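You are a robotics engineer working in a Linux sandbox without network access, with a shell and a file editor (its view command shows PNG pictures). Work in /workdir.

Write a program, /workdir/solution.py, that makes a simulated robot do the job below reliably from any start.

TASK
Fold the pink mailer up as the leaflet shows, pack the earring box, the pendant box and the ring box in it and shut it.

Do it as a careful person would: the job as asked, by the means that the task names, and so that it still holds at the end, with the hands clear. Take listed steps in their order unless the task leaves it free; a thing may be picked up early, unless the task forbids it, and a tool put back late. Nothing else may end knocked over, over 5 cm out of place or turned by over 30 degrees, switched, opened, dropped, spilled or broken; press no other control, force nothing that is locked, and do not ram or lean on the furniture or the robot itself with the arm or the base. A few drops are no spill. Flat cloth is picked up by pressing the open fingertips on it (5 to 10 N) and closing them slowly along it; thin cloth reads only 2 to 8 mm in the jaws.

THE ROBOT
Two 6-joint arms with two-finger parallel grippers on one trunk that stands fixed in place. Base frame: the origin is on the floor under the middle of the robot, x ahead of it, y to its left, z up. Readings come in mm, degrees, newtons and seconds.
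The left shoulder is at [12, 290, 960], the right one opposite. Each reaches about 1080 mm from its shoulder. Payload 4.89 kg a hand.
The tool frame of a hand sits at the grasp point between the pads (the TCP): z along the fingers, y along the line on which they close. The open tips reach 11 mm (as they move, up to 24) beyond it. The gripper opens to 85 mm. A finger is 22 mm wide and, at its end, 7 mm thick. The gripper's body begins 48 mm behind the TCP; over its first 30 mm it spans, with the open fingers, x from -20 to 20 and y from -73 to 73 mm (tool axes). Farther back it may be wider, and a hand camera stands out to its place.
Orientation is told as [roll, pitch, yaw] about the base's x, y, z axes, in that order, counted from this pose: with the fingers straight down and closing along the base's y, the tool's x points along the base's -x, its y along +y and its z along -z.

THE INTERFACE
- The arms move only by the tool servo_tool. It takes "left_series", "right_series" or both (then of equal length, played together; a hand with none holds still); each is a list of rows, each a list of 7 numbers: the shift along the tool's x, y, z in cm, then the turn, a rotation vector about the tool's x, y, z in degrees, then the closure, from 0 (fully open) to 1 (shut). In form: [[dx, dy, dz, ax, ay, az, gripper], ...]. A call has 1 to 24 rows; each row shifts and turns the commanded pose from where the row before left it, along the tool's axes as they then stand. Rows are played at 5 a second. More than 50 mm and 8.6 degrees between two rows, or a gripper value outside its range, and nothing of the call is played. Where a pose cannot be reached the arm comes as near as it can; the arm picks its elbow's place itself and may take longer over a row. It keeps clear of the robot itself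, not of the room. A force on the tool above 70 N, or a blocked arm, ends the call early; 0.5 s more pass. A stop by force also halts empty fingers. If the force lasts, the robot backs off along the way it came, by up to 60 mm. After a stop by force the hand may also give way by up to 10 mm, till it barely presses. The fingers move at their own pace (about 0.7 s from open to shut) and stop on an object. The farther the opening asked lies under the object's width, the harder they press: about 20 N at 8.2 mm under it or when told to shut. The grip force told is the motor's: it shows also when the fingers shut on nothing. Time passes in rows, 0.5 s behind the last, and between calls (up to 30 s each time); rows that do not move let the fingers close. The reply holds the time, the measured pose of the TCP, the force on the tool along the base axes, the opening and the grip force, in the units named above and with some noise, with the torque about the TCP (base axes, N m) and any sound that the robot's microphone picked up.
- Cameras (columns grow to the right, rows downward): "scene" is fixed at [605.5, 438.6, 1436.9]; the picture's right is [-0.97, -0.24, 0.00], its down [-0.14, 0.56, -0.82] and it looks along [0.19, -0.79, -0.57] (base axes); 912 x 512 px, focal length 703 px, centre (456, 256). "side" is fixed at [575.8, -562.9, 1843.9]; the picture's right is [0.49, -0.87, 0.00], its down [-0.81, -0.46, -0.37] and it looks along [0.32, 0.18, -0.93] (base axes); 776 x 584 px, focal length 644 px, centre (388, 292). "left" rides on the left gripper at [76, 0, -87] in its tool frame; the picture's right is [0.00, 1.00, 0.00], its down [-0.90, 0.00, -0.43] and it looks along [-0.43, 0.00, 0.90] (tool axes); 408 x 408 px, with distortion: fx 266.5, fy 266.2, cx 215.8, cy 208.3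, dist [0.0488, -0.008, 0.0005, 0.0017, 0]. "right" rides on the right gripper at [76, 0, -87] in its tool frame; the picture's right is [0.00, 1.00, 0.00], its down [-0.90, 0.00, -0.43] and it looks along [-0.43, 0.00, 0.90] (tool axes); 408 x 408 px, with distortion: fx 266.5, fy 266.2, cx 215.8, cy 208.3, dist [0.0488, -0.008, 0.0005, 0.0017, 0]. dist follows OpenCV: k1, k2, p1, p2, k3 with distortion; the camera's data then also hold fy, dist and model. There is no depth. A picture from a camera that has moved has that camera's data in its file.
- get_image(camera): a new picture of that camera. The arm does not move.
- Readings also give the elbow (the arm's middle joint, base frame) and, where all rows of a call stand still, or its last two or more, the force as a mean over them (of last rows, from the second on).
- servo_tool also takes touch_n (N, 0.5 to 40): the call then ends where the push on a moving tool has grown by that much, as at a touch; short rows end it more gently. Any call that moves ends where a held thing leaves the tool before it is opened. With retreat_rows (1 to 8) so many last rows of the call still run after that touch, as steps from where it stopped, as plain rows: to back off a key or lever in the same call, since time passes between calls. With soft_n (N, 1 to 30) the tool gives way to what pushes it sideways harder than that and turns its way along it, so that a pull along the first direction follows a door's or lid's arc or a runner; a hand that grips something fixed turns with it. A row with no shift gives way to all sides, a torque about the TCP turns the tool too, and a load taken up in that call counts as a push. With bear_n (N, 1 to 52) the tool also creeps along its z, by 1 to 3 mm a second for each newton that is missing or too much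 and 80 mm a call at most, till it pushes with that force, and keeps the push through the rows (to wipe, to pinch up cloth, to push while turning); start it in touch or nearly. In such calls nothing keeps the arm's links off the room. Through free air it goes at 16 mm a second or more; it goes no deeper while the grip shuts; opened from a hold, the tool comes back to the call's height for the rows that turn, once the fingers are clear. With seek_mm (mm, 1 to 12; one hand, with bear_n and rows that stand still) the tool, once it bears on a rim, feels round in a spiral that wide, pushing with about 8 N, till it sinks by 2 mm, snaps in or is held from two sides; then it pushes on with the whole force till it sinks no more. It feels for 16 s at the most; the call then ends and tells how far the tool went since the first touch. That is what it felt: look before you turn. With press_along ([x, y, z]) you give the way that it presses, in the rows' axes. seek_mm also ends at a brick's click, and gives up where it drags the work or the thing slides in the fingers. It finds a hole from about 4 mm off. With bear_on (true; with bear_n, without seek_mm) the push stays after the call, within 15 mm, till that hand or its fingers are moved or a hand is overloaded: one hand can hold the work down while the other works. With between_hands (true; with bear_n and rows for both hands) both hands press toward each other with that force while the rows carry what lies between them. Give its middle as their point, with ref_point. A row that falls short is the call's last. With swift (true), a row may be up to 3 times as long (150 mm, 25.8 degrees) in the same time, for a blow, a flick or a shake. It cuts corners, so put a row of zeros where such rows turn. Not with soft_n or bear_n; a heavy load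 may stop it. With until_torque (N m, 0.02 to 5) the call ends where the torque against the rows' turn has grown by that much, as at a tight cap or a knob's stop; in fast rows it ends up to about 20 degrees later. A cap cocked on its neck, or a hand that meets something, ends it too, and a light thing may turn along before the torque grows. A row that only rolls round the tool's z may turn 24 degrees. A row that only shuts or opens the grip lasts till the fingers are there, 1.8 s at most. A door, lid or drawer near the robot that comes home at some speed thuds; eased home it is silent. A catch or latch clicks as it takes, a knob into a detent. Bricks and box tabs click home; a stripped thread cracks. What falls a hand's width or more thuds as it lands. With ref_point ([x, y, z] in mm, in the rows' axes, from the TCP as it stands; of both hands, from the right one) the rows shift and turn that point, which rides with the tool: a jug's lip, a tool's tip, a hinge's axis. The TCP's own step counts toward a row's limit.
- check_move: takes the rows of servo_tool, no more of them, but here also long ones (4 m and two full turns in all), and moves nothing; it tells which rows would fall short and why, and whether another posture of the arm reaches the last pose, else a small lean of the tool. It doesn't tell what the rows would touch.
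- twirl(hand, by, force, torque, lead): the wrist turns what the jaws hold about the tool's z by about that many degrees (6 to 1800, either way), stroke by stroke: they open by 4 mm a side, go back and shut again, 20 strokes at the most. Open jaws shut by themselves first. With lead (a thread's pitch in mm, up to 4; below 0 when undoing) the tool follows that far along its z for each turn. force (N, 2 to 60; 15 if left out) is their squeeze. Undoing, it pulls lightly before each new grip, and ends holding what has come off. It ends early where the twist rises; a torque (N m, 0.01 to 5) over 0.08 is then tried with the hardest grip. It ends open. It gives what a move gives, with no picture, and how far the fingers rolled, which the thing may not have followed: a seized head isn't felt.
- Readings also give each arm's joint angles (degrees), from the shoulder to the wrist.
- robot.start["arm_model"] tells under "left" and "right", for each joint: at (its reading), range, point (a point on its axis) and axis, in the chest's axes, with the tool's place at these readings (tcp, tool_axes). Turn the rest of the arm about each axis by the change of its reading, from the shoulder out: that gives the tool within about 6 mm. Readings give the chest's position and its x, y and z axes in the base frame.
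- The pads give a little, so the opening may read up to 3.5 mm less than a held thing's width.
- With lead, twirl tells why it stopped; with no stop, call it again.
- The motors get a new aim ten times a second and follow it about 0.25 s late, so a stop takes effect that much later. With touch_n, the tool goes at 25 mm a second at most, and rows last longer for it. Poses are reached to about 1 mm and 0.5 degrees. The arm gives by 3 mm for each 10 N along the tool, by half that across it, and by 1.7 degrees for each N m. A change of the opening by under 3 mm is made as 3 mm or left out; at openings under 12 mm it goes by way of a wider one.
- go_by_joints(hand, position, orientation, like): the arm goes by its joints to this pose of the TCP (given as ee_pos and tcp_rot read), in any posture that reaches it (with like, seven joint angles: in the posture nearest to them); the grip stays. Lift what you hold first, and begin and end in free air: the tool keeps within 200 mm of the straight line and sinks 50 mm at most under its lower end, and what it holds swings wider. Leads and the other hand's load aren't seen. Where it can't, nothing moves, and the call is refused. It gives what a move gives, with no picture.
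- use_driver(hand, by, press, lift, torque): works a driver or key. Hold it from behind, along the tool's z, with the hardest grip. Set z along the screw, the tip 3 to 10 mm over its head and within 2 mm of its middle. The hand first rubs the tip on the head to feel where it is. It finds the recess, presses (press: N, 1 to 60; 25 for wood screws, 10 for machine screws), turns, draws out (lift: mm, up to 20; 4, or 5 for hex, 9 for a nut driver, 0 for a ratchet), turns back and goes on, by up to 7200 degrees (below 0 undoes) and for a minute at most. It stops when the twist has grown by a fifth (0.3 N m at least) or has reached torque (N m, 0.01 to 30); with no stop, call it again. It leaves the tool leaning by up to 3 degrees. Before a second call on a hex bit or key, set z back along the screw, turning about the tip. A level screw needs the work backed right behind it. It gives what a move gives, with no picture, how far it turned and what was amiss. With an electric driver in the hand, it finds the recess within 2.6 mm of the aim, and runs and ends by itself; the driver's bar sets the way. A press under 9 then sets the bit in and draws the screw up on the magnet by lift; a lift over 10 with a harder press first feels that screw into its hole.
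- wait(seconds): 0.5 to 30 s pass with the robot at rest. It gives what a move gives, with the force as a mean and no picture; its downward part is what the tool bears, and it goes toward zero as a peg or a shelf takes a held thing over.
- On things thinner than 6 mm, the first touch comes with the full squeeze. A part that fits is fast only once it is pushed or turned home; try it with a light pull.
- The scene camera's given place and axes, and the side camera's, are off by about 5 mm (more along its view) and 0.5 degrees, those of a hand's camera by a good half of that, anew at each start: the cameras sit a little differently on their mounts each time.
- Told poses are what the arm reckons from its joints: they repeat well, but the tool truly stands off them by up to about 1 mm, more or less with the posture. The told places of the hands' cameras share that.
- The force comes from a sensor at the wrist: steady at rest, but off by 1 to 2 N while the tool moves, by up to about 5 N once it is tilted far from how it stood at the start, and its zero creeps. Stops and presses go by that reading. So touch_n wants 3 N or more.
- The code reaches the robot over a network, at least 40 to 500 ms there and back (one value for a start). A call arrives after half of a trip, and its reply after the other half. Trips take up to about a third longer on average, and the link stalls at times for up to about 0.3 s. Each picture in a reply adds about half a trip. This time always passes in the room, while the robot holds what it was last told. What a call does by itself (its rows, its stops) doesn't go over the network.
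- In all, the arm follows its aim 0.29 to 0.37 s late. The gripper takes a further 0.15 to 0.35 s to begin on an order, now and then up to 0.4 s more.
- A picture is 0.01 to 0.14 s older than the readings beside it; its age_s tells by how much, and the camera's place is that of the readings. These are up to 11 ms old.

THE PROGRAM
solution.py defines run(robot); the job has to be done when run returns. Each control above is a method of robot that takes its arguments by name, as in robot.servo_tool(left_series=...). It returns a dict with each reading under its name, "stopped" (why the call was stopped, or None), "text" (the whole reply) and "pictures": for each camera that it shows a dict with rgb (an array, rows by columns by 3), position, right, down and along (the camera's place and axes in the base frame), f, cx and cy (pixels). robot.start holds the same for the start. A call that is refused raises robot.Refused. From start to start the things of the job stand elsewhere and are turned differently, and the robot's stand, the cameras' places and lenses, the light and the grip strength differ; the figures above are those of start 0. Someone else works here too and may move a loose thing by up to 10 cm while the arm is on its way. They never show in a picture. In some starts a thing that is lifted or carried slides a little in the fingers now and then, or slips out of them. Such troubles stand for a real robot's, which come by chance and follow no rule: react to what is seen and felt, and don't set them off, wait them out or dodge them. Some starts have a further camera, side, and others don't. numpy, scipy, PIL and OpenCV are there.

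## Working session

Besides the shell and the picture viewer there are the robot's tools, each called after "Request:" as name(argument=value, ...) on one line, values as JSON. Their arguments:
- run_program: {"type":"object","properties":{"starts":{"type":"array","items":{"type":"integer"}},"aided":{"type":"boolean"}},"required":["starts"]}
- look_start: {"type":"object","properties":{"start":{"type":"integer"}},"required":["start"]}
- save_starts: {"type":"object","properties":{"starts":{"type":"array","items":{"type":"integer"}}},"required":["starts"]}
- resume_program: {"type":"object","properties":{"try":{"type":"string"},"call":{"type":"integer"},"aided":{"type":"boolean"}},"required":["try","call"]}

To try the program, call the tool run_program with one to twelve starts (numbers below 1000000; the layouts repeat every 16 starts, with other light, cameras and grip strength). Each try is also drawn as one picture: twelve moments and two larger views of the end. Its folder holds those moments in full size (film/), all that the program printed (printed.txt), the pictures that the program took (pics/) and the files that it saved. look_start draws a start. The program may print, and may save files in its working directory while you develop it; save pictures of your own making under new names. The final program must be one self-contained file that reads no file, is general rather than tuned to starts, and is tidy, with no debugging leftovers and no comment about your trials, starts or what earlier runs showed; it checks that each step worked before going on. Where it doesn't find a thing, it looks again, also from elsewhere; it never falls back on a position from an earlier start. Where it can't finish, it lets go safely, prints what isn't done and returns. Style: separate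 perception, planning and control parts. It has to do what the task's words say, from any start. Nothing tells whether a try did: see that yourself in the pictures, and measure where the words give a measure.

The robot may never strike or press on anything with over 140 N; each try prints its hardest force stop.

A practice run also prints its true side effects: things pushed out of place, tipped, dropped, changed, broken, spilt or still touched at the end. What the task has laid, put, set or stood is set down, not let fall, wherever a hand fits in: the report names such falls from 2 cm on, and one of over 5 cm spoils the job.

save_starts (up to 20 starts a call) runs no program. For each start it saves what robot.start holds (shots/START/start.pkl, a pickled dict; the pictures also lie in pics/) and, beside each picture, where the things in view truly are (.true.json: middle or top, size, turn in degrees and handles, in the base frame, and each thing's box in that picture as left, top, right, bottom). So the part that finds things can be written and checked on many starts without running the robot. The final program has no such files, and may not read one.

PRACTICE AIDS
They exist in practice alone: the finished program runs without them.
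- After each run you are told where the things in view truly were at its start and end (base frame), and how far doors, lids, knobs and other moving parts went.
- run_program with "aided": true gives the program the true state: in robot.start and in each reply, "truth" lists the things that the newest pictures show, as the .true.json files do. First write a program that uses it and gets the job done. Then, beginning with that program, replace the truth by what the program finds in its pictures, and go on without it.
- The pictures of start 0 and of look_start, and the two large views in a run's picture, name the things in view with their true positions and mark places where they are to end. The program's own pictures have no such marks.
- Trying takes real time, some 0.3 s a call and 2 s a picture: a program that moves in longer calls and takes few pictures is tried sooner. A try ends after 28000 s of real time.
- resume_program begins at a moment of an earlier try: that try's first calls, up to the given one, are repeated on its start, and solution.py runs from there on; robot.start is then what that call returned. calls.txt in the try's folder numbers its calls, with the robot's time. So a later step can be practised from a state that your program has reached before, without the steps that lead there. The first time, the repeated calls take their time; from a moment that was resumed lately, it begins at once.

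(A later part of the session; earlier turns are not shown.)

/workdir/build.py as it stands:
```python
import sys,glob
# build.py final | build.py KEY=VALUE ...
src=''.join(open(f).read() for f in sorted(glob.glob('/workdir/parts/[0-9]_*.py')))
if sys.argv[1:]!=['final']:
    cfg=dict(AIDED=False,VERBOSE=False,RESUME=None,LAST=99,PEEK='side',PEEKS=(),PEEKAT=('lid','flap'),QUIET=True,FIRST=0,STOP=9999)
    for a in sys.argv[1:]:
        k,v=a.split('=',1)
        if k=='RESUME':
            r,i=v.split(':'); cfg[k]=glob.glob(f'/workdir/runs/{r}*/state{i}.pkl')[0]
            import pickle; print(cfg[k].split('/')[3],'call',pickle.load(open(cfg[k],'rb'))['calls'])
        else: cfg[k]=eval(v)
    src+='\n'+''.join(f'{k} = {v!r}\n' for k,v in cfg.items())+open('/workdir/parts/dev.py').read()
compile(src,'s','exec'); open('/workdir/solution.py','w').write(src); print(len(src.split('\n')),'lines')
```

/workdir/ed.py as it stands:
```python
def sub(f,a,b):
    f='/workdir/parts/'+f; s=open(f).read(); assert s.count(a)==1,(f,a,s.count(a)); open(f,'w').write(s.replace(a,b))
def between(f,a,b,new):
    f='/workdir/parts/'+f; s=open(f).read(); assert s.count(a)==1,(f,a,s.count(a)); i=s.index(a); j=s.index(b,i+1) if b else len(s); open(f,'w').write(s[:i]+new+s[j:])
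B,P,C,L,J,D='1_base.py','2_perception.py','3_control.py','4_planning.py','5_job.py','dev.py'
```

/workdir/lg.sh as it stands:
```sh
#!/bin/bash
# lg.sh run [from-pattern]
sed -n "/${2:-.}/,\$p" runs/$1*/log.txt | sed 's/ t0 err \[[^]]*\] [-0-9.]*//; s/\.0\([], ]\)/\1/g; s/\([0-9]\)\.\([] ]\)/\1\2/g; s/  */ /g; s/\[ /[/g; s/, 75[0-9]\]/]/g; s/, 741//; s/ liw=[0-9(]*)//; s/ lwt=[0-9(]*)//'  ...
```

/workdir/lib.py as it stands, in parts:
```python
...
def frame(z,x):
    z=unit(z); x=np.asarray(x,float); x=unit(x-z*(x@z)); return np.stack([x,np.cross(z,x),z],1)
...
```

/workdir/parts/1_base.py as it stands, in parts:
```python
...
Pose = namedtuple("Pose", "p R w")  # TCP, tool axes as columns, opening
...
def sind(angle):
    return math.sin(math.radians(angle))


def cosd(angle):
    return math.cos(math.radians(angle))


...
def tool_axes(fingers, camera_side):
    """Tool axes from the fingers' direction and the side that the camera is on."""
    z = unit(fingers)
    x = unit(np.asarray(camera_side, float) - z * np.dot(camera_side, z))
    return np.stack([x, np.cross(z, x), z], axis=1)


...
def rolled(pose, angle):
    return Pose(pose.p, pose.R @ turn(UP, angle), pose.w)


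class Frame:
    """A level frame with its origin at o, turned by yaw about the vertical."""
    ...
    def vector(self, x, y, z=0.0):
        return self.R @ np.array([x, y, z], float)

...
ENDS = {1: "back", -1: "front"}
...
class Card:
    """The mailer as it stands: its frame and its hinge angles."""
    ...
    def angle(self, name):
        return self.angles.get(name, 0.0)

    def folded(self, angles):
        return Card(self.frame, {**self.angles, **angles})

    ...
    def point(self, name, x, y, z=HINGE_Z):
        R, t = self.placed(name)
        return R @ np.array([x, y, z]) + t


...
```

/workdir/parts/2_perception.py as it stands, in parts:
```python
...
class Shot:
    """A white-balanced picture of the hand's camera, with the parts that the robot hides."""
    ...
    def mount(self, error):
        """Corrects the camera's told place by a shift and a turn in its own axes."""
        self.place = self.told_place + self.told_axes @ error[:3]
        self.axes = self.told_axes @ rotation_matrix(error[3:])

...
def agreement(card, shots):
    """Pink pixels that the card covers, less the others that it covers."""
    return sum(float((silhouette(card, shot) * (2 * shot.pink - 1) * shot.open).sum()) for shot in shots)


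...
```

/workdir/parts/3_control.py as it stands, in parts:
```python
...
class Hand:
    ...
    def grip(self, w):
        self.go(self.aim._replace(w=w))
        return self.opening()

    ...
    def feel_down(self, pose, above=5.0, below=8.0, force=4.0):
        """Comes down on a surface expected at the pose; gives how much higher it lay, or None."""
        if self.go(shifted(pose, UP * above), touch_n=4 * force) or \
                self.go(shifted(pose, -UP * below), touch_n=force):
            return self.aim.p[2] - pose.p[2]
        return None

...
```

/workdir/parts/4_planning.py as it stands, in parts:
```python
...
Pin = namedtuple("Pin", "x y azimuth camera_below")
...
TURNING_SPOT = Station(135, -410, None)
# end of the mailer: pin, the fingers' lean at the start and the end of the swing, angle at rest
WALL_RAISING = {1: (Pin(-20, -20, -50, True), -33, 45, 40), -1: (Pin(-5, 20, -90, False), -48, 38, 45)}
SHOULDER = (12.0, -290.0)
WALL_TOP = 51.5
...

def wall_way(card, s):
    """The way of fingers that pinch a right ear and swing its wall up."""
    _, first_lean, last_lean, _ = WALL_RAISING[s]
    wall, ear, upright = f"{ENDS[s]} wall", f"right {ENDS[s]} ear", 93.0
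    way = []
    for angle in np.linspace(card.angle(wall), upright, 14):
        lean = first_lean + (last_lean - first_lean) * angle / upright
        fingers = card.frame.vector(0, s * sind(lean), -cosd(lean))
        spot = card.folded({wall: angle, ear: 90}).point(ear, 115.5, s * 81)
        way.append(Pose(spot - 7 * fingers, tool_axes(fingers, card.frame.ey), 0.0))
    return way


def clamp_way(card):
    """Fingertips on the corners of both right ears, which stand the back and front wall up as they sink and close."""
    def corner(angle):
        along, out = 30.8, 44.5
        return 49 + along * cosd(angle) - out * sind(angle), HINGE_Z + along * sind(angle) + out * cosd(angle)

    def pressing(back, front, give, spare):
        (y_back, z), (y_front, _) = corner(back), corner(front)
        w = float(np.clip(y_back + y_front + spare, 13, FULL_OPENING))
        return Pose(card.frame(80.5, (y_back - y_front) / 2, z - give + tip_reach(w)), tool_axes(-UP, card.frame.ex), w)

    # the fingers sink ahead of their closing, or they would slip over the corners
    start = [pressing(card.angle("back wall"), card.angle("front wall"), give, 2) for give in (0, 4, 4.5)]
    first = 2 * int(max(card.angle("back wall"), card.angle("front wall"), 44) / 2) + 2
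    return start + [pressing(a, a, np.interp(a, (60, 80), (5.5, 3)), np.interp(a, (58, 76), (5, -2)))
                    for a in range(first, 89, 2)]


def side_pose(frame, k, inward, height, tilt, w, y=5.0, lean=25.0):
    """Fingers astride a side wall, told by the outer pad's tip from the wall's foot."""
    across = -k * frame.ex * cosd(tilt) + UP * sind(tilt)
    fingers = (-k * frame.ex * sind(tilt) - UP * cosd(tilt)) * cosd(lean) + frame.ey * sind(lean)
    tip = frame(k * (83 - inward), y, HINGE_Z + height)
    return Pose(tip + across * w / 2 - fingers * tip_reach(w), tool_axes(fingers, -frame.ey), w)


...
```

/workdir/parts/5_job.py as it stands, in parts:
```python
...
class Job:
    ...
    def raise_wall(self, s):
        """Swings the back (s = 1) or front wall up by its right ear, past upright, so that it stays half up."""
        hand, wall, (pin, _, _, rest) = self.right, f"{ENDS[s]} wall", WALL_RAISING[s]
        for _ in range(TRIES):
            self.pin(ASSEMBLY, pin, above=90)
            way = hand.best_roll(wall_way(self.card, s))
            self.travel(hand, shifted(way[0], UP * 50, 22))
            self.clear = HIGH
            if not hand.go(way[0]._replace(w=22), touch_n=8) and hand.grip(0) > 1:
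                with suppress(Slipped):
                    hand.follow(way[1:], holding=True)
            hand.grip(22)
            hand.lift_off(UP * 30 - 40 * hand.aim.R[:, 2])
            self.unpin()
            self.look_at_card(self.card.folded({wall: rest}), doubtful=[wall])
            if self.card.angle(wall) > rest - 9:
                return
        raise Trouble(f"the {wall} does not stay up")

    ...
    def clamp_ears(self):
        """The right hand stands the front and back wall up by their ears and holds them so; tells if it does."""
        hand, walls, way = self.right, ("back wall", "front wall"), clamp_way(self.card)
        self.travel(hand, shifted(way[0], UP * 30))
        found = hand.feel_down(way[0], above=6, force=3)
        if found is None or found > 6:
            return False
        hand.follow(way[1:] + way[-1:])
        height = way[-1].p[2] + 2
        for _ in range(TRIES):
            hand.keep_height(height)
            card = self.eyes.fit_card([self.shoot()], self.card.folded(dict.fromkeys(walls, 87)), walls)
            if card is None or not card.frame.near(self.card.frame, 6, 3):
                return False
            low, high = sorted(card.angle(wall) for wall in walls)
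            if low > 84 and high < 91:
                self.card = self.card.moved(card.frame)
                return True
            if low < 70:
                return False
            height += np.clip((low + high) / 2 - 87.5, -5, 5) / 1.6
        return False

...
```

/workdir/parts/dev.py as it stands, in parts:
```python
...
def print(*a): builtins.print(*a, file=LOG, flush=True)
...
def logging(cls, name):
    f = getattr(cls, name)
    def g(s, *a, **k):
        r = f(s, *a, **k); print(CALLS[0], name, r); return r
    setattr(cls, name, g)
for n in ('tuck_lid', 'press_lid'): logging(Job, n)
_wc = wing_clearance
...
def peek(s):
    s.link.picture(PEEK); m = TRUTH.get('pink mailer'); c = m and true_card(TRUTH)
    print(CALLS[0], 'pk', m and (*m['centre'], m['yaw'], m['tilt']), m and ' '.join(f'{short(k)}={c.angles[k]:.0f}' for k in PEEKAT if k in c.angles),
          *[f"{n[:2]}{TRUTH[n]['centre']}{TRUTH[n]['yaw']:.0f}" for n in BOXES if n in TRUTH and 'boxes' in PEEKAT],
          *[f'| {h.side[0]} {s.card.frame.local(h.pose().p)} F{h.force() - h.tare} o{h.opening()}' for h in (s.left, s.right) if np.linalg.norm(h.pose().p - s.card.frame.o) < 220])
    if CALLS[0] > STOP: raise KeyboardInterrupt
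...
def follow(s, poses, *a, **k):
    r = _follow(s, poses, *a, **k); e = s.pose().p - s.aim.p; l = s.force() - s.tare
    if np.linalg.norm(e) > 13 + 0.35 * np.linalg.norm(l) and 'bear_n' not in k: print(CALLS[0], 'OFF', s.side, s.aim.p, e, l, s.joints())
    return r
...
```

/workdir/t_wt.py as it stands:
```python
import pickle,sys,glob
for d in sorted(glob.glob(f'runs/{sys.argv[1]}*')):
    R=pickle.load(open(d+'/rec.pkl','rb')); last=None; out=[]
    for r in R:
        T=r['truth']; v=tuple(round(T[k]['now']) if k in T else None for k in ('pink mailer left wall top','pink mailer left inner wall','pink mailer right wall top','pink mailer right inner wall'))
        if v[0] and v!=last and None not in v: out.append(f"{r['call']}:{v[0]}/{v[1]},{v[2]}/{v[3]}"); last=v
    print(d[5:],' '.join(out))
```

```bash
cd /workdir; python3 t_wt.py 077; python3 t_wt.py 073; python3 t_wt.py 070; for s in 32 35 37 38 40 42 43; do echo "--- $s"; ./lg.sh 080_start$s '== 7' 110 | sed '/== 9/,$d' | grep -v "held thing"; done
```

```text
077_start32 165:1/1,1/1 270:87/92,95/84 310:86/93,95/84 328:86/93,93/86 346:86/93,91/88
077_start33 170:1/1,1/1 271:86/93,95/84 329:86/93,93/86 347:86/93,91/88
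077_start34 186:1/1,1/1 292:88/91,95/84 332:88/92,95/84 350:88/92,93/86 368:88/92,92/88
077_start36 178:1/1,1/1 281:92/87,95/84 301:91/88,95/84 321:90/89,95/84 339:90/89,93/86 463:90/90,93/86
077_start37 177:1/1,1/1 324:89/90,92/87 344:88/91,92/87 364:87/92,92/87 382:87/92,91/88 400:87/92,90/89
077_start40 172:1/1,1/1 299:92/88,95/84 319:90/89,95/84 339:90/90,95/84 357:90/90,93/86 657:89/90,93/86
077_start42 174:1/1,1/1 276:89/90,94/85 296:88/91,94/85 316:87/92,94/85 334:87/92,93/86 352:87/92,91/88
077_start45 179:1/1,1/1 305:88/92,95/84 325:87/92,95/84 345:86/93,95/84 363:86/93,93/86 381:86/93,92/87
077_start47 185:1/1,1/1 288:93/86,95/84 308:91/88,95/84 328:90/89,95/84 346:90/89,93/86 364:90/89,91/88
073_start12 172:1/1,1/1 273:92/87,95/84 294:90/89,95/84 313:90/89,92/87
073_start14 180:1/1,1/1 283:92/87,94/85 304:91/88,94/85 323:91/88,92/87
073_start19 175:1/1,1/1 276:93/86,95/84 297:92/88,95/84 316:91/88,92/87
073_start23 172:1/1,1/1 275:92/87,95/84 296:91/88,95/84 315:91/88,93/86
073_start31 
073_start9 183:1/1,1/1 289:93/86,95/84 310:92/87,95/84 329:92/87,92/87
070_start11 191:1/1,1/1 312:90/90,95/84 333:89/90,95/84 352:89/91,93/86 465:88/91,93/86
070_start15 
070_start3 
070_start4 
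070_start6 169:1/1,1/1 278:90/89,95/84 299:89/90,95/84 318:89/90,93/86
070_start7 
--- 32
== 7 rolling the left wall over call 216 
224 card 0.87 [700 -337] -92 bw=88(87) fw=89(89) lid=-9(0)
 235 l [703.3 -260.6 815.9] F [-1.5 -0.6 14.4] o 0 click
244 card 0.81 [703 -340] -91 rfe=84(88)
== 8 rolling the right wall over call 244 
 259 r [704.5 -415.7 815.6] F [-5.6 0.9 14.9] o 0 click
270 card 0.88 [703 -339] -91 row=89(89)
--- 35
== 7 rolling the left wall over call 223 
232 card 0.81 [703 -338] -91 bw=86(86) fw=88(88) lid=-5(0)
 242 l [707.9 -261.5 816.4] F [-2.8 0.3 12 ] o 0 click
251 card 0.87 [707 -342] -91 rbe=85(89) rfe=84(89)
== 8 rolling the right wall over call 251 
 267 r [709.3 -418.5 816.8] F [-3.4 1.3 13.6] o 0 click
278 card 0.87 [706 -342] -91 row=89(89)
--- 37
== 7 rolling the left wall over call 242 
250 card 0.84 [654 -337] -91 bw=88(88) fw=88(89) lid=-9(0)
 260 l [655.7 -259.7 816.3] F [-2.6 -0.6 13.7] o 0 click
269 card 0.79 [658 -340] -89 rbe=83(89) rfe=84(89)
== 8 rolling the right wall over call 269 
 281 r [654.2 -419.9 778.3] F [-1.1 -2.3 2 ] o 9.5 click
296 card 0.86 [657 -340] -90 row=89(87)
--- 38
== 7 rolling the left wall over call 222 
230 card 0.83 [651 -338] -91 bw=87(86) fw=88(88) lid=-8(0)
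 240 l [653.5 -259.8 816.1] F [-1.9 -1.1 14.5] o 0 click
249 card 0.79 [656 -341] -90 rbe=83(88) rfe=84(89)
== 8 rolling the right wall over call 249 
 265 r [659.2 -416.2 814.2] F [-0.8 4.3 14.8] o 0 click
276 card 0.86 [656 -342] -90 row=89(88)
--- 40
== 7 rolling the left wall over call 230 
238 card 0.90 [652 -337] -91 bw=88(87) fw=89(89) lid=-10(0)
 248 l [654.9 -260.2 816.3] F [-2 -0.6 13 ] o 0 click
257 card 0.81 [657 -341] -90 rbe=83(89)
== 8 rolling the right wall over call 257 
 272 r [659.4 -417.6 815.7] F [-3 1.5 17.4] o 0 click
283 card 0.88 [657 -340] -90 row=89(88)
--- 42
== 7 rolling the left wall over call 230 
238 card 0.87 [654 -335] -91 bw=87(87) fw=87(87) lid=-7(0)
 248 l [658.2 -258.3 816.7] F [-1.1 0.4 11.9] o 0 click
257 card 0.84 [658 -339] -90 rbe=85(89)
== 8 rolling the right wall over call 257 
 272 r [660.4 -415.4 816.6] F [-1.5 0.8 18.1] o 0 click
283 card 0.88 [657 -339] -91 row=89(88)
--- 43
== 7 rolling the left wall over call 224 
232 card 0.83 [701 -338] -91 bw=87(84) fw=87(88) lid=-7(0)
 248 l [704.1 -262.9 815.7] F [-3.1 0.3 15.4] o 0 click
257 card 0.87 [706 -342] -90 rbe=85(89) rfe=84(89)
== 8 rolling the right wall over call 257 
 273 r [708.6 -418.4 815.9] F [-3.5 1.4 14.5] o 0 click
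284 card 0.87 [706 -341] -91 row=89(88)
```

```bash
cd /workdir; sed -n 226,268p runs/080_start47/calls.txt | cut -c1-220; ./lg.sh 080_start47 '== 5' 200 | sed '/== 7/,$d'
```

```text
226 538.1 s servo_tool
227 538.3 s get_image
228 541.7 s servo_tool
229 543.5 s servo_tool
230 545.0 s servo_tool
231 599.8 s servo_tool
232 601.4 s servo_tool
233 603.1 s servo_tool
234 603.3 s get_image
235 605.2 s servo_tool
236 606.2 s servo_tool
237 607.9 s servo_tool
238 612.1 s servo_tool
239 612.4 s get_image
240 615.6 s servo_tool
241 615.8 s get_image
242 619.3 s servo_tool
243 621.1 s servo_tool
244 622.6 s servo_tool
245 650.8 s servo_tool
246 652.0 s servo_tool
247 653.7 s servo_tool
248 655.3 s servo_tool
249 657.0 s servo_tool
250 658.6 s servo_tool
251 660.3 s servo_tool
252 660.5 s get_image
253 662.2 s servo_tool
254 663.3 s servo_tool
255 664.9 s servo_tool
256 669.2 s servo_tool
257 669.4 s get_image
258 672.6 s servo_tool
259 672.9 s get_image
260 676.4 s servo_tool
261 678.2 s servo_tool
262 679.7 s servo_tool
263 709.9 s servo_tool
264 710.9 s servo_tool
265 712.5 s servo_tool
266 714.2 s servo_tool
267 714.4 s get_image
268 719.2 s servo_tool
== 5 raising the back wall call 176 
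185 card 0.91 [651 -336] -90 
192 card 0.89 [652 -337] -90 
205 card 0.87 [650 -337] -92 bw=34(35)
== 6 raising the front wall call 205 
213 card 0.88 [650 -338] -92 
227 card 0.89 [652 -338] -91 fw=44(44)
```

```bash
cd /workdir; python3 build.py RESUME=080_start47:7 LAST=7 VERBOSE=True
```

```text
080_start47 call 227
1966 lines
```

Request:
resume_program(try="080_start47", call=227, aided=true)

```text
start 47: the program ran to its end; ended at 780 s after 57 calls; force stops 0; side effects: none; picture: runs/081_start47/film.png
truly, at the start (base frame, mm): pink mailer middle [822.0, -468.0, 741.0], turned -78.0 degrees; earring box middle [765.0, -229.0, 750.0], turned 81.0 degrees; pink mailer inside top [826.0, -468.0, 743.0], turned -78.0 degrees; pendant box middle [652.0, -259.0, 749.0], turned 36.0 degrees; ring box middle [845.0, -223.0, 752.0], turned -31.0 degrees; polish jar middle [705.0, -85.0, 760.0], turned -90.0 degrees; cleaner bottle middle [705.0, -142.0, 773.0], turned -90.0 degrees; wax stick middle [763.0, -85.0, 763.0], turned -90.0 degrees; ear back tin middle [767.0, -142.0, 760.0], turned -90.0 degrees; dusting brush middle [815.0, -85.0, 772.0], turned -90.0 degrees; yellow cloth middle [831.0, 78.0, 756.0], its own corners [[731.0, 109.0, 752.0], [751.0, 40.0, 752.0], [916.0, 64.0, 741.0], [904.0, 160.0, 741.0]], 29% lying open; buffing block middle [843.0, -142.0, 758.0], turned -90.0 degrees
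truly, at the end (base frame, mm): pink mailer middle [653.0, -342.0, 741.0], turned -89.0 degrees; earring box middle [734.0, -745.0, 750.0], turned 89.0 degrees; pink mailer inside top [657.0, -342.0, 743.0], turned -89.0 degrees; pendant box middle [651.0, -745.0, 749.0], turned 90.0 degrees; ring box middle [822.0, -746.0, 752.0], turned -1.0 degrees; pink mailer tuck flap middle [695.0, -341.0, 894.0], turned to 64.3 degrees (shut 90.0, open 0.0); pink mailer right lid wing middle [711.0, -430.0, 838.0], turned to -0.8 degrees (shut 90.0, open 0.0); pink mailer right inner wall middle [656.0, -487.0, 789.0], turned to 1.0 degrees (shut 90.0, open 0.0); pink mailer lid middle [709.0, -341.0, 837.0], turned to -1.4 degrees (shut 90.0, open 0.0); pink mailer right wall top middle [655.0, -466.0, 773.0], turned to 0.9 degrees (shut 90.0, open 0.0); pink mailer right front ear middle [626.0, -425.0, 764.0], turned to 83.8 degrees (shut 90.0, open 0.0); pink mailer right outer wall middle [655.0, -445.0, 756.0], turned to 37.0 degrees (shut 90.0, open 0.0); pink mailer right back ear middle [684.0, -425.0, 765.0], turned to 80.0 degrees (shut 90.0, open 0.0); pink mailer front wall middle [604.0, -343.0, 765.0], turned to 89.5 degrees (shut 90.0, open 0.0); pink mailer back wall middle [704.0, -341.0, 766.0], turned to 86.8 degrees (shut 90.0, open 0.0); pink mailer left lid wing middle [707.0, -252.0, 838.0], turned to 0.1 degrees (shut 90.0, open 0.0)
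truly, parts that move: pink mailer right front ear turns from 90 (shut) to 0 (open) degrees: -0 at the start, -0 to 169.4 on the way, 83.8 at the end; pink mailer right wall top turns from 90 (shut) to 0 (open) degrees: -0 at the start, -0 to 6.6 on the way, 0.9 at the end; pink mailer right inner wall turns from 90 (shut) to 0 (open) degrees: 0 at the start, 0 to 5.6 on the way, 1 at the end; pink mailer right outer wall turns from 90 (shut) to 0 (open) degrees: -0 at the start, -0.1 to 86.7 on the way, 37 at the end; pink mailer front wall turns from 90 (shut) to 0 (open) degrees: 0 at the start, 0 to 90.1 on the way, 89.5 at the end; pink mailer right back ear turns from 90 (shut) to 0 (open) degrees: 0 at the start, 0 to 168.3 on the way, 80 at the end; pink mailer left front ear turns from 90 (shut) to 0 (open) degrees: -0 at the start, -0 to 168.6 on the way, 89.4 at the end; pink mailer back wall turns from 90 (shut) to 0 (open) degrees: -0 at the start, -0 to 88.8 on the way, 86.8 at the end
```

```bash
cd /workdir; ./lg.sh 081_start47 . 130 | head -48; sed -n 228,240p runs/081_start47/calls.txt | tr '\n' ';'; echo; for s in 32 35 43; do awk 'NR>1{d=$2-t; if(d>15) printf "%s:%.0f ", $1, d} {t=$2}' runs/080_start$s/calls.txt; echo; done
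```

```text
== 7 rolling the left wall over call 227 
 228 r [655.2 -419.2 837.7] F [0.4 0.4 0.2] o 85.1 
 229 r [655.5 -418.2 813.9] F [0.2 0.6 0.8] o 85.1 
 230 r [655.8 -419.1 806.5] F [-0.1 0.7 0.1] o 85.1 row 1 force on the tool change 
 231 r [651.2 -418.3 806.1] F [0.7 0.8 2.9] o 25.3 row 18 held thing left the too 
 232 r [651.3 -419 799.4] F [-2.5 0.6 7.9] o 12 
 233 r [651.5 -419.1 798.3] F [-1.8 0.7 8.3] o 12 
234 card 0.88 [657 -338] -90 bw=80(80) fw=44(44)
 235 l [520.2 219.8 1001.8] F [0.8 0.1 0.8] o 0 
 236 r [650.9 -424.7 800.8] F [0.7 0 0.4] o 12.8 
 237 r [625.3 -444 900.8] F [0.1 0.2 -0.1] o 12.8 
 238 r [672.8 -338.4 1032.3] F [0.5 -0.1 0 ] o 85.1 
 240 r [609.4 -470.3 996.4] F [-1 0.8 0.1] o 85.1 
241 card 0.88 [655 -338] -90 bw=40(39) fw=44(44) rbe=84(89)
 242 r [657.1 -419.5 836.6] F [0.7 0.3 0.6] o 85.1 
 243 r [657 -418.4 813.9] F [0.3 -0.1 0.9] o 85.1 
 244 r [657.9 -419.1 805.5] F [0.7 0.5 1.2] o 85.1 row 1 force on the tool change 
 245 r [654.1 -419.3 797.5] F [0.9 0.4 4.9] o 12.5 
 246 r [654.1 -419.3 797.5] F [0.8 0.4 4.7] o 12.5 
 247 r [654.1 -419.3 797.4] F [1 0.4 4.6] o 12.5 
 248 r [653.9 -419.4 798.9] F [-0.2 0.1 3.2] o 12.8 
 249 r [653.9 -419.4 798.8] F [-0.1 0.1 3.6] o 12.8 
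250 card 0.85 [648 -338] -90 bw=40(39) fw=87(87) rbe=84(89)
 251 l [520.2 220 1001.9] F [0.5 0.3 0.2] o 0 
 252 r [653.9 -425 803.2] F [0.5 0.7 -0.2] o 12.8 
 253 r [628.3 -445.3 904.1] F [0.2 0.4 0 ] o 12.8 
 254 r [675.3 -339.3 1032.3] F [0.3 0 -0.4] o 85.1 
 256 r [610.6 -469.1 995.9] F [-1.1 0.9 0.4] o 85.1 
257 card 0.89 [648 -338] -90 bw=40(39) fw=50(50) rbe=84(89)
 258 r [654.6 -419.2 839.4] F [-0.2 0.1 0.6] o 81.9 
 259 r [653.3 -418.9 814.2] F [0.2 0.6 0.6] o 81.9 
 260 r [653.4 -419.1 806.2] F [0.2 0.6 0.7] o 81.9 row 1 force on the tool change 
 261 r [649.3 -419.4 801.8] F [0.6 -0.3 12.4] o 12.8 
 262 r [649.8 -419.9 799.2] F [-0.4 -0.2 14.7] o 14.4 
 263 r [649.8 -419.8 799.2] F [-0.4 0 14.8] o 14.4 
 264 r [649.5 -419.6 798.1] F [-0.6 0.1 15.5] o 14.7 
265 card 0.83 [648 -338] -91 t1 err [-0.5 1.2] 0.3 bw=88(88) fw=88(88) lid=-10(0) rbe=84(89)
 266 l [647.4 -109.7 897.5] F [-0.6 2.1 1.5] o 40 
 267 l [647.2 -151 786.6] F [-0.2 2.2 1.5] o 40 
 268 l [645.1 -268.4 785.6] F [1.7 2.6 6.2] o 28 
 269 l [644 -266.8 775.3] F [1.4 -1.7 2.8] o 27.2 
 270 l [644.7 -260 777.4] F [2.1 1.3 1.9] o 16.8 
 271 l [645.2 -257.7 778.3] F [1.2 2.7 0.3] o 9.1 
 272 l [645 -257.4 776.7] F [0 3.9 6.4] o 9.1 
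 273 l [644.4 -260.1 824.1] F [1.2 0.5 1 ] o 25.6 
 274 l [651.1 -261.3 827.2] F [1.1 0.6 0.5] o 0 
 275 l [650.9 -262 816.2] F [-1.7 0.5 11.9] o 0 click
 276 l [651.3 -261.4 828.8] F [1 0.6 0.3] o 0 
228 541.5 s servo_tool;229 543.4 s servo_tool;230 544.8 s servo_tool;231 598.6 s servo_tool;232 601.0 s servo_tool;233 602.7 s servo_tool;234 602.9 s get_image;235 604.7 s servo_tool;236 605.7 s servo_tool;237 607.4 s servo_tool;238 611.7 s servo_tool;239 611.9 s get_image;240 615.1 s servo_tool;
220:28 
227:27 
```

```bash
cd /workdir; for d in runs/077_* runs/080_*; do echo -n "${d:5} "; sed -n '/== 5/,/== 8/p' $d/log.txt | grep -o -E "(bw|fw)=[0-9]+(\([0-9]+\))?|== [0-9]" | tr '\n' ' '; echo; done
```

```text
077_start32 == 5 bw=35(36) == 6 fw=45(45) == 7 bw=87(87) fw=88(88) == 8 
077_start33 == 5 bw=36(36) == 6 fw=44(44) == 7 bw=86(85) fw=88(88) == 8 
077_start34 == 5 bw=35(36) == 6 fw=44(44) == 7 bw=85(85) fw=88(88) == 8 
077_start36 == 5 bw=34(35) == 6 fw=43(43) == 7 bw=87(84) fw=87(87) bw=88(87) fw=89(89) == 8 
077_start37 == 5 bw=38(38) == 6 fw=43(43) == 7 bw=87(87) fw=43(44) bw=90(87) fw=43(44) bw=91(88) fw=43(44) bw=91(87) fw=43(45) bw=48(48) fw=43(43) bw=49(50) fw=43(44) bw=49(50) fw=43(44) bw=49(50) fw=43(45) bw=49(50) fw=43(45) bw=49(48) fw=43(43) bw=87(86) fw=87(88) == 8 
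077_start40 == 5 bw=35(36) == 6 fw=44(45) == 7 bw=88(88) fw=44(45) bw=90(88) fw=44(46) bw=90(88) fw=44(45) bw=92(89) fw=44(46) bw=49(48) fw=44(44) bw=87(87) fw=89(89) == 8 
077_start42 == 5 bw=35(36) == 6 fw=45(45) == 7 bw=88(88) fw=88(89) == 8 
077_start45 == 5 bw=37(36) == 6 fw=44(44) == 7 bw=86(85) fw=44(42) bw=89(86) fw=44(44) bw=89(86) fw=44(44) bw=89(86) fw=44(44) bw=48(47) fw=44(44) bw=86(86) fw=87(87) == 8 
077_start47 == 5 bw=36(36) == 6 fw=44(45) == 7 bw=88(88) fw=89(89) == 8 
080_start32 == 5 bw=35(36) == 6 fw=45(45) == 7 bw=88(87) fw=89(89) == 8 
080_start35 == 5 bw=36(36) == 6 fw=43(43) == 7 bw=86(86) fw=88(88) == 8 
080_start37 == 5 bw=38(38) == 6 fw=43(43) == 7 bw=88(88) fw=88(89) == 8 
080_start38 == 5 bw=35(35) == 6 fw=44(44) == 7 bw=87(86) fw=88(88) == 8 
080_start40 == 5 bw=35(35) == 6 fw=44(44) == 7 bw=88(87) fw=89(89) == 8 
080_start42 == 5 bw=35(36) == 6 fw=45(45) == 7 bw=87(87) fw=87(87) == 8 
080_start43 == 5 bw=35(36) == 6 fw=44(45) == 7 bw=87(84) fw=87(88) == 8 
080_start47 == 5 bw=34(35) == 6 fw=44(44) == 7 bw=40(40) fw=44(45) bw=40(40) fw=44(44) bw=81(82) fw=48(48) bw=41(40) fw=44(44) bw=88(87) fw=88(87) == 8 
```

```bash
cd /workdir; python3 - <<'E'
from ed import *
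sub(J,"""                    hand.follow(way[1:], holding=True)
            hand.grip(22)""","""                    for i in (1, 8, 11): hand.follow(way[i:{1: 8, 8: 11, 11: None}[i]], holding=True); self.peek()  # TEMP
                    for pose in wall_way(self.card, s, 111)[-3:]: hand.follow([rolled(pose, 180) if pose.R[:, 0] @ hand.aim.R[:, 0] < 0 else pose], holding=True); self.peek()  # TEMP
            hand.grip(22)""")
sub(L,"def wall_way(card, s):","def wall_way(card, s, top=93.0):")
sub(L,"np.linspace(card.angle(wall), upright, 14)","np.linspace(card.angle(wall), top, 14)")
sub(L,"lean = first_lean + (last_lean - first_lean) * angle / upright","lean = first_lean + (last_lean - first_lean) * min(1, angle / upright)")
E
python3 build.py RESUME=080_start47:5 LAST=6 "PEEK='scene'" "PEEKAT=('back wall','front wall','right back ear','right front ear','left back ear','lid')"
```

```text
080_start47 call 176
1967 lines
```

Request:
resume_program(try="080_start47", call=176, aided=true)

```text
start 47: the program ran to its end; ended at 553 s after 73 calls; force stops 0; side effects: none; picture: runs/082_start47/film.png
truly, at the start (base frame, mm): pink mailer middle [822.0, -468.0, 741.0], turned -78.0 degrees; earring box middle [765.0, -229.0, 750.0], turned 81.0 degrees; pink mailer inside top [826.0, -468.0, 743.0], turned -78.0 degrees; pendant box middle [652.0, -259.0, 749.0], turned 36.0 degrees; ring box middle [845.0, -223.0, 752.0], turned -31.0 degrees; polish jar middle [705.0, -85.0, 760.0], turned -90.0 degrees; cleaner bottle middle [705.0, -142.0, 773.0], turned -90.0 degrees; wax stick middle [763.0, -85.0, 763.0], turned -90.0 degrees; ear back tin middle [767.0, -142.0, 760.0], turned -90.0 degrees; dusting brush middle [815.0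, -85.0, 772.0], turned -90.0 degrees; yellow cloth middle [831.0, 78.0, 756.0], its own corners [[731.0, 109.0, 752.0], [751.0, 40.0, 752.0], [916.0, 64.0, 741.0], [904.0, 160.0, 741.0]], 29% lying open; buffing block middle [843.0, -142.0, 758.0], turned -90.0 degrees
truly, at the end (base frame, mm): pink mailer middle [652.0, -336.0, 741.0], turned -91.0 degrees; earring box middle [734.0, -745.0, 750.0], turned 89.0 degrees; pink mailer inside top [656.0, -337.0, 743.0], turned -91.0 degrees; pendant box middle [651.0, -745.0, 749.0], turned 90.0 degrees; ring box middle [822.0, -746.0, 752.0], turned -1.0 degrees; pink mailer right inner wall middle [648.0, -485.0, 784.0], turned to 1.2 degrees (shut 90.0, open 0.0); pink mailer right front ear middle [603.0, -415.0, 772.0], turned to 89.3 degrees (shut 90.0, open 0.0); pink mailer right wall top middle [648.0, -463.0, 769.0], turned to 1.1 degrees (shut 90.0, open 0.0); pink mailer right outer wall middle [649.0, -440.0, 754.0], turned to 31.9 degrees (shut 90.0, open 0.0); pink mailer right back ear middle [700.0, -418.0, 772.0], turned to 88.9 degrees (shut 90.0, open 0.0); pink mailer right lid wing middle [767.0, -428.0, 810.0], turned to 0.6 degrees (shut 90.0, open 0.0); pink mailer tuck flap middle [795.0, -340.0, 862.0], turned to 64.5 degrees (shut 90.0, open 0.0); pink mailer front wall middle [588.0, -335.0, 760.0], turned to 51.4 degrees (shut 90.0, open 0.0); pink mailer lid middle [768.0, -339.0, 809.0], turned to 0.2 degrees (shut 90.0, open 0.0); pink mailer back wall middle [718.0, -338.0, 759.0], turned to 44.8 degrees (shut 90.0, open 0.0); pink mailer left front ear middle [607.0, -255.0, 772.0], turned to 88.5 degrees (shut 90.0, open 0.0)
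truly, parts that move: pink mailer right front ear turns from 90 (shut) to 0 (open) degrees: -0 at the start, -0 to 169.4 on the way, 89.3 at the end; pink mailer right wall top turns from 90 (shut) to 0 (open) degrees: -0 at the start, -0 to 6.6 on the way, 1.1 at the end; pink mailer right inner wall turns from 90 (shut) to 0 (open) degrees: 0 at the start, 0 to 5.6 on the way, 1.2 at the end; pink mailer right outer wall turns from 90 (shut) to 0 (open) degrees: -0 at the start, -0.1 to 86.7 on the way, 31.9 at the end; pink mailer front wall turns from 90 (shut) to 0 (open) degrees: 0 at the start, 0 to 92.9 on the way, 51.4 at the end; pink mailer right back ear turns from 90 (shut) to 0 (open) degrees: 0 at the start, 0 to 168.3 on the way, 88.9 at the end; pink mailer left front ear turns from 90 (shut) to 0 (open) degrees: -0 at the start, -0 to 168.6 on the way, 88.5 at the end; pink mailer back wall turns from 90 (shut) to 0 (open) degrees: -0 at the start, -0 to 92.9 on the way, 44.8 at the end
```

```bash
cd /workdir; ./lg.sh 082_start47 . 190
```

```text
== 5 raising the back wall call 176 
185 card 0.95 [652 -336] -90 
192 card 0.89 [652 -336] -90 
197 pk (650, -338, -92, 0) bw=42 fw=0 rbe=90 lbe=89 | l [-22.3 -23 26.4] F[-5.3 3.7 28.8] o0 | r [81.9 44 55.3] F[7.7 -4.9 -2.6] o3.2
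199 pk (650, -338, -92, 0) bw=60 fw=0 rbe=90 lbe=89 | l [-22.4 -23.1 26.4] F[-6.4 3 28.9] o0 | r [82 26.2 52.1] F[7 -5.5 4 ] o3.2
201 pk (650, -338, -92, 0) bw=79 fw=0 rbe=89 rfe=89 lbe=89 | l [-22.4 -23.2 26.4] F[-6.4 2.6 28.5] o0 | r [81.7 9.7 43.2] F[5.5 -7.7 11.8] o3.2
203 pk (650, -338, -92, 0) bw=80 fw=0 rbe=89 rfe=89 lbe=89 | l [-22.4 -23.2 26.4] F[-6.2 2.3 28.4] o0 | r [82 9.4 42.6] F[5.3 -8.8 13.2] o3.2
205 pk (650, -338, -92, 0) bw=89 fw=0 rbe=89 rfe=89 lbe=89 | l [-22.4 -23.2 26.4] F[-6.4 2.4 28.5] o0 | r [82.1 4.8 37.8] F[2.5 -8.3 13.9] o3.2
207 pk (650, -338, -92, 0) bw=93 fw=0 rbe=89 rfe=89 lbe=89 | l [-22.5 -23.2 26.4] F[-5.2 1.1 27.9] o0 | r [81.8 3 35.6] F[8.3 -7 22.3] o3.2
216 card 0.88 [650 -337] -92 bw=45(45) row=32(41)
== 6 raising the front wall call 216 
224 card 0.85 [650 -337] -92 row=32(41)
229 pk (651, -337, -92, 0) bw=45 fw=46 rbe=89 rfe=89 lbe=89 lid=0 | l [-8.5 21.6 26.1] F[-3 1.9 27.8] o0 | r [81.2 -44.7 55.5] F[-4.1 0.1 -0.4] o3.2
231 pk (652, -338, -92, 0) bw=45 fw=65 rbe=89 rfe=89 lbe=89 lid=0 | l [-8.5 21.9 26.1] F[-1 0.4 27.5] o0 | r [81.4 -25.5 51.6] F[-4.6 0.5 3.2] o3.2
233 pk (652, -338, -92, 0) bw=45 fw=85 rbe=89 rfe=89 lbe=89 lid=0 | l [-8.5 21.9 26.1] F[-0.9 0.3 27.6] o0 | r [80.9 -9.9 41.5] F[-1.9 0.4 7.5] o3.2
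235 pk (652, -338, -92, 0) bw=45 fw=85 rbe=89 rfe=89 lbe=89 lid=0 | l [-8.5 22 26.1] F[0.5 0.2 26.9] o0 | r [81 -9.5 41.3] F[-3.7 1.8 8.3] o2.9
237 pk (652, -338, -92, 0) bw=45 fw=93 rbe=89 rfe=89 lbe=89 lid=0 | l [-8.6 21.9 26.1] F[0.1 0.1 28.1] o0 | r [80.9 -5.7 36.9] F[-4.8 1.6 14.5] o2.9
239 pk (652, -337, -92, 0) bw=45 fw=93 rbe=89 rfe=89 lbe=89 lid=0 | l [-8.6 22 26.1] F[1.4 -0.2 27.4] o0 | r [81 -3.8 34.3] F[-12.2 2.1 25.1] o2.9
249 card 0.90 [652 -336] -91 fw=51(52) row=32(41)
```

```bash
cd /workdir; python3 - <<'E'
from ed import *
between(J,"                    for i in (1, 8, 11)","            hand.grip(22)","                    hand.follow(way[1:], holding=True)\n")
between(L,"def wall_way(card, s, top=93.0):","def clamp_way",'''def wall_way(card, s):
    """The way of fingers that pinch a right ear and swing its wall up."""
    raising, wall, ear = RAISING[s], f"{ENDS[s]} wall", f"right {ENDS[s]} ear"
    way = []
    for angle in np.linspace(card.angle(wall), raising.swing, 16):
        lean = np.interp(angle, (0, 93), raising.leans)
        fingers = card.frame.vector(0, s * sind(lean), -cosd(lean))
        spot = card.folded({wall: angle, ear: 90}).point(ear, 115.5, s * 81)
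        way.append(Pose(spot - 7 * fingers, tool_axes(fingers, card.frame.ey), 0.0))
    return way


''')
between(L,"# end of the mailer: pin,","SHOULDER",'''# The back and the front wall are swung up by fingers that lean from one angle to another.  The card gives, so the
# fingers `swing` past upright; the wall then springs back to about `rest`.
Raising = namedtuple("Raising", "pin leans swing rest")
RAISING = {1: Raising(Pin(-20, -20, -50, True), (-33, 45), 106, 44),
           -1: Raising(Pin(-5, 20, -90, False), (-48, 38), 102, 51)}
''')
sub(J,'''hand, wall, (pin, _, _, rest) = self.right, f"{ENDS[s]} wall", WALL_RAISING[s]''','''hand, wall, (pin, _, _, rest) = self.right, f"{ENDS[s]} wall", RAISING[s]''')
sub(J,"self.card.angle(wall) > rest - 9","self.card.angle(wall) > rest - 7")
between(L,"    # the fingers sink ahead","def side_pose",'''    # the fingers stay outside the corners and sink ahead of their closing, or they would slip over them
    start = [pressing(card.angle("back wall"), card.angle("front wall"), give, 8) for give in (3, 6.5, 7)]
    first = 2 * int(max(card.angle("back wall"), card.angle("front wall")) / 2) + 2
    return start + [pressing(a, a, np.interp(a, (58, 80), (6.5, 3)), np.interp(a, (58, 80), (8, -2)))
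                    for a in range(first, 89, 2)]


''')
sub(J,"""found = hand.feel_down(way[0], above=6, force=3)
        if found is None or found > 6:""","""found = hand.feel_down(way[0], above=9, force=3)
        if found is None or found > 9:""")
sub(D,"for n in ('tuck_lid', 'press_lid'): logging(Job, n)","for n in ('tuck_lid', 'press_lid', 'clamp_ears'): logging(Job, n)")
E
python3 build.py RESUME=080_start47:5 LAST=8 VERBOSE=True
```

```text
080_start47 call 176
1968 lines
```

Request:
resume_program(try="080_start47", call=176, aided=true)

```text
start 47: the program ran to its end; ended at 701 s after 110 calls; force stops 0; side effects: none; picture: runs/083_start47/film.png
truly, at the start (base frame, mm): pink mailer middle [822.0, -468.0, 741.0], turned -78.0 degrees; earring box middle [765.0, -229.0, 750.0], turned 81.0 degrees; pink mailer inside top [826.0, -468.0, 743.0], turned -78.0 degrees; pendant box middle [652.0, -259.0, 749.0], turned 36.0 degrees; ring box middle [845.0, -223.0, 752.0], turned -31.0 degrees; polish jar middle [705.0, -85.0, 760.0], turned -90.0 degrees; cleaner bottle middle [705.0, -142.0, 773.0], turned -90.0 degrees; wax stick middle [763.0, -85.0, 763.0], turned -90.0 degrees; ear back tin middle [767.0, -142.0, 760.0], turned -90.0 degrees; dusting brush middle [815.0, -85.0, 772.0], turned -90.0 degrees; yellow cloth middle [831.0, 78.0, 756.0], its own corners [[731.0, 109.0, 752.0], [751.0, 40.0, 752.0], [916.0, 64.0, 741.0], [904.0, 160.0, 741.0]], 29% lying open; buffing block middle [843.0, -142.0, 758.0], turned -90.0 degrees
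truly, at the end (base frame, mm): pink mailer middle [657.0, -343.0, 742.0], turned -91.0 degrees; earring box middle [734.0, -745.0, 750.0], turned 89.0 degrees; pink mailer inside top [661.0, -343.0, 743.0], turned -91.0 degrees; pendant box middle [651.0, -745.0, 749.0], turned 90.0 degrees; ring box middle [822.0, -746.0, 752.0], turned -1.0 degrees; pink mailer tuck flap middle [692.0, -343.0, 894.0], turned to 64.4 degrees (shut 90.0, open 0.0); pink mailer right lid wing middle [707.0, -432.0, 838.0], turned to -0.9 degrees (shut 90.0, open 0.0); pink mailer right wall top middle [656.0, -423.0, 789.0], turned to 95.0 degrees (shut 90.0, open 0.0); pink mailer lid middle [709.0, -343.0, 837.0], turned to -1.3 degrees (shut 90.0, open 0.0); pink mailer right front ear middle [628.0, -422.0, 764.0], turned to 89.4 degrees (shut 90.0, open 0.0); pink mailer right outer wall middle [656.0, -426.0, 766.0], turned to 89.4 degrees (shut 90.0, open 0.0); pink mailer right inner wall middle [656.0, -419.0, 766.0], turned to 84.1 degrees (shut 90.0, open 0.0); pink mailer right back ear middle [684.0, -423.0, 764.0], turned to 89.4 degrees (shut 90.0, open 0.0); pink mailer front wall middle [608.0, -342.0, 765.0], turned to 89.4 degrees (shut 90.0, open 0.0); pink mailer back wall middle [707.0, -343.0, 766.0], turned to 89.2 degrees (shut 90.0, open 0.0); pink mailer left lid wing middle [710.0, -255.0, 838.0], turned to 0.1 degrees (shut 90.0, open 0.0)
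truly, parts that move: pink mailer left inner wall turns from 90 (shut) to 0 (open) degrees: 1.4 at the start, 1 to 108.6 on the way, 90.8 at the end; pink mailer right inner wall turns from 90 (shut) to 0 (open) degrees: 1.3 at the start, 1.1 to 109.4 on the way, 84.1 at the end; pink mailer left wall top turns from 90 (shut) to 0 (open) degrees: 1.4 at the start, 1 to 98.7 on the way, 88.4 at the end; pink mailer right wall top turns from 90 (shut) to 0 (open) degrees: 1.2 at the start, 1 to 99.1 on the way, 95 at the end; pink mailer left back ear turns from 90 (shut) to 0 (open) degrees: 89.1 at the start, 88.8 to 89.8 on the way, 89.4 at the end; pink mailer right back ear turns from 90 (shut) to 0 (open) degrees: 89.1 at the start, 83.4 to 90.1 on the way, 89.4 at the end; pink mailer left outer wall turns from 90 (shut) to 0 (open) degrees: 41.5 at the start, 38.3 to 90.4 on the way, 89.4 at the end; pink mailer right outer wall turns from 90 (shut) to 0 (open) degrees: 41.4 at the start, 32.5 to 90.5 on the way, 89.4 at the end
```

```bash
cd /workdir; ./lg.sh 083_start47 '== 7' 130 | head -14; ./lg.sh 083_start47 | grep -E "card|click|clamp"
```

```text
== 7 rolling the left wall over call 227 
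 228 r [652.7 -419 834.1] F [0.4 0.3 0.5] o 85.1 
 229 r [653.1 -419 813.6] F [0 0 0.6] o 85.1 
 230 r [653.7 -419.4 804.5] F [0.4 0.9 2 ] o 85.1 row 1 force on the tool change 
 231 r [651.7 -420 801.9] F [-0.3 0.6 11.9] o 12.8 
 232 r [652.7 -419.5 799 ] F [-0.9 -0.7 15 ] o 14.4 
 233 r [652.7 -419.5 799 ] F [-1.3 -0.3 14.9] o 14.4 
 234 r [652.1 -419.7 798.1] F [-0.8 0.1 15.1] o 14.7 
235 card 0.89 [653 -338] -91 bw=89(89) fw=89(89) lid=-10(0) row=33(41)
235 clamp_ears True
 236 l [654.5 -111 897.8] F [-0.1 2 1.9] o 40 
 237 l [654 -150.7 787.1] F [0 2.5 1.5] o 40 
 238 l [651.3 -268.5 785.9] F [2.4 0.2 2.1] o 28 row 24 held thing left the too 
 239 r [652.5 -419.9 799.9] F [0 0.5 7.1] o 14.1 
185 card 0.96 [652 -336] -90 
192 card 0.87 [652 -336] -90 
205 card 0.87 [651 -337] -92 bw=43(43) row=35(41)
213 card 0.83 [651 -337] -92 row=35(41)
227 card 0.88 [653 -338] -91 fw=47(47) row=33(41)
235 card 0.89 [653 -338] -91 bw=89(89) fw=89(89) lid=-10(0) row=33(41)
235 clamp_ears True
 250 l [658 -262.4 816.8] F [0.2 0.7 12.1] o 0 click
259 card 0.86 [658 -343] -90 rbe=83(89) rfe=83(88) row=33(41)
 275 r [660.9 -419.5 816.9] F [-3.6 0.5 15.9] o 0 click
286 card 0.87 [657 -343] -91 row=89(89)
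```

```bash
cd /workdir; python3 - <<'E'
from ed import *
sub(L,"(-33, 45), 106, 44)","(-33, 45), 107, 44)")
sub(L,"(-48, 38), 102, 51)","(-48, 38), 106, 50)")
E
cat pt.py | head -30; cat t_lid.py
```

```text
import glob,json,pickle,numpy as np,cv2,time,sys
src=''.join(open(f).read() for f in sorted(glob.glob('/workdir/parts/[0-9]_*.py'))); exec(compile(src,'sol','exec'))
np.set_printoptions(suppress=True,precision=2,linewidth=170)
def truth(s,cam='*'):
    T={}
    for f in glob.glob(f'/workdir/shots/{s}/pics/000_{cam}.true.json'):
        t=json.load(open(f))
        for x in (t['things'] if isinstance(t,dict) else t): T[x['name']]=x
    return T
def start_shot(s,cam):
    st=pickle.load(open(f'/workdir/shots/{s}/start.pkl','rb')); sp=[]
    for h in('left','right'):
        R=Rotation.from_euler('xyz',st[h+'_tcp_rot'],degrees=True).as_matrix()@FINGERS_DOWN; sp.append(hand_spheres(Pose(np.array(st[h+'_ee_pos']),R,85.)))
    return Shot(st['pictures'][cam],np.vstack(sp))
def draw(shot,card=None,boxes={},k=1.5,text=''):
    im=cv2.resize(np.clip(shot.rgb*210*(.55+.45*shot.open[...,None]),0,255).astype(np.uint8)[...,::-1],None,fx=k,fy=k,interpolation=cv2.INTER_CUBIC).copy()
    if card:
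        p,o,px,n=outline_points(card,shot); d,c=pink_edges(shot,px,n,3)
        for q,dd,cc in zip(px,d,c): cv2.circle(im,tuple(np.round(((q+.5)*k-.5)*16).astype(int)),16,(0,160,0) if abs(dd)<1.3 and cc>.3 else (0,0,255),-1,cv2.LINE_AA,4)
    for n,b in boxes.items():
        if b is None: continue
        s=BOXES[n]; P=shot.project(np.array([b(x*s[0]/2,y*s[1]/2,s[2]) for x,y in((1,1),(1,-1),(-1,-1),(-1,1))]))
        cv2.polylines(im,[np.round(((P+.5)*k-.5)*16).astype(np.int32)],True,(255,0,255),1,cv2.LINE_AA,4)
    cv2.putText(im,text,(4,16),0,.5,(0,255,255),1); return im
def sheet(ims,n=3):
    ims=ims+[np.zeros_like(ims[0])]*(-len(ims)%n); cv2.imwrite('/workdir/pics/a.png',np.vstack([np.hstack(ims[i:i+n]) for i in range(0,len(ims),n)]))
from t_keep import *
st=pickle.load(open('shots/0/start.pkl','rb')); RA=Arm(st,'right'); LA=Arm(st,'left')
def full(arm,pose,j): return np.vstack([hand_spheres(pose),arm.spheres(j)])
for e in (596,646):
    f=station_frame(Table(740,e),ASSEMBLY); t,p=lid_way(f,0); w=t+p; s=steadying_pose(f)
    print(LA.strain([s]),[round(sphere_gap(full(LA,s,LA.track([s])[0]),full(RA,q,j))) for q,j in zip(w,RA.track(w))])
print(worst(lambda t:[steadying_pose(station_frame(t,ASSEMBLY))]))
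```

```bash
cd /workdir; cat > t_fin.py <<'E'
from pt import *
def mk(r):
    s=Shot(r['pic'],r['spheres']); s.mount(r['mount']); return s
seen=0
for d in sorted(glob.glob('runs/07[7-9]*')+glob.glob('runs/080*')):
    R=pickle.load(open(d+'/rec.pkl','rb')); k=0
    for i,r in enumerate(R):
        if list(r.get('doubtful',()))==['lid'] and r['guess'][2].get('lid')==90 and r['card'] and 'pink mailer lid' in r['truth']:
            t=r['truth']['pink mailer lid']['now']; k+=1
            if k>2: continue
            shots=[mk(x) for x in R[i+1-r['n']:i+1]]; c=Card(Frame(*r['card'][0],r['card'][1]),r['card'][2])
            out=[]
            for s in shots:
                a0=agreement(c.folded({'lid':91}),[s]); out.append([round(agreement(c.folded({'lid':a}),[s])-a0) for a in (70,76,82,86)])
            print(d[5:],r['call'],'true',t,'est %.0f'%c.angle('lid'),out)
E
python3 t_fin.py
```

```text
077_start33 514 true 74.1 est 74 [[-1, 0, 1, 0], [15, 164, 40, 0]]
077_start33 522 true 74.7 est 75 [[-6, 0, 0, 0], [36, 168, 41, 0]]
077_start34 468 true 74.2 est 75 [[0, 0, 0, 0], [-10, 118, 28, 0]]
077_start34 476 true 77.3 est 77 [[0, 1, 0, 0], [-137, 32, 27, 0]]
077_start36 465 true 91.5 est 124 [[-3, -1, 0, 0], [-351, -171, -24, 0]]
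077_start37 504 true 74.0 est 75 [[0, 0, 0, 0], [-38, 117, 38, 0]]
077_start37 512 true 74.7 est 75 [[0, 0, 0, 0], [-42, 115, 32, 0]]
077_start42 452 true 42.0 est 43 [[5, 0, 0, 0], [380, 196, 37, 0]]
077_start42 466 true 43.5 est 44 [[6, 0, 0, 0], [367, 180, 35, 0]]
077_start45 551 true 73.7 est 74 [[-1, -1, -1, -1], [4, 128, 33, 0]]
077_start45 559 true 74.6 est 75 [[0, 0, 0, 0], [-27, 115, 34, 0]]
077_start47 464 true 76.3 est 114 [[0, 0, 0, -1], [-199, -31, 28, 0]]
078_start37 538 true 91.4 est 116 [[0, 0, 0, 0], [-334, -156, -20, 0]]
079_start42 456 true 76.2 est 77 [[1, 1, 0, 0], [-86, 88, 37, 0]]
079_start42 464 true 77.2 est 78 [[1, 0, 0, 0], [-90, 80, 37, 0]]
080_start32 402 true 91.4 est 109 [[0, 0, 0, 0], [-341, -163, -29, 0]]
080_start35 421 true 91.4 est 114 [[1, 0, 0, 0], [-372, -188, -26, 0]]
080_start37 444 true 91.4 est 120 [[0, 0, 0, 0], [-371, -183, -34, 0]]
080_start38 420 true 91.4 est 116 [[1, 1, 0, 0], [-344, -159, -17, 0]]
080_start40 415 true 91.3 est 114 [[0, 0, 0, 0], [-364, -177, -19, 0]]
080_start42 427 true 91.4 est 109 [[0, 0, 0, 0], [-341, -156, -24, 0]]
080_start43 448 true 91.4 est 116 [[-1, 0, 0, 0], [-372, -178, -29, 0]]
080_start47 477 true 91.5 est 108 [[0, 0, 0, 0], [-345, -167, -24, 0]]
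```

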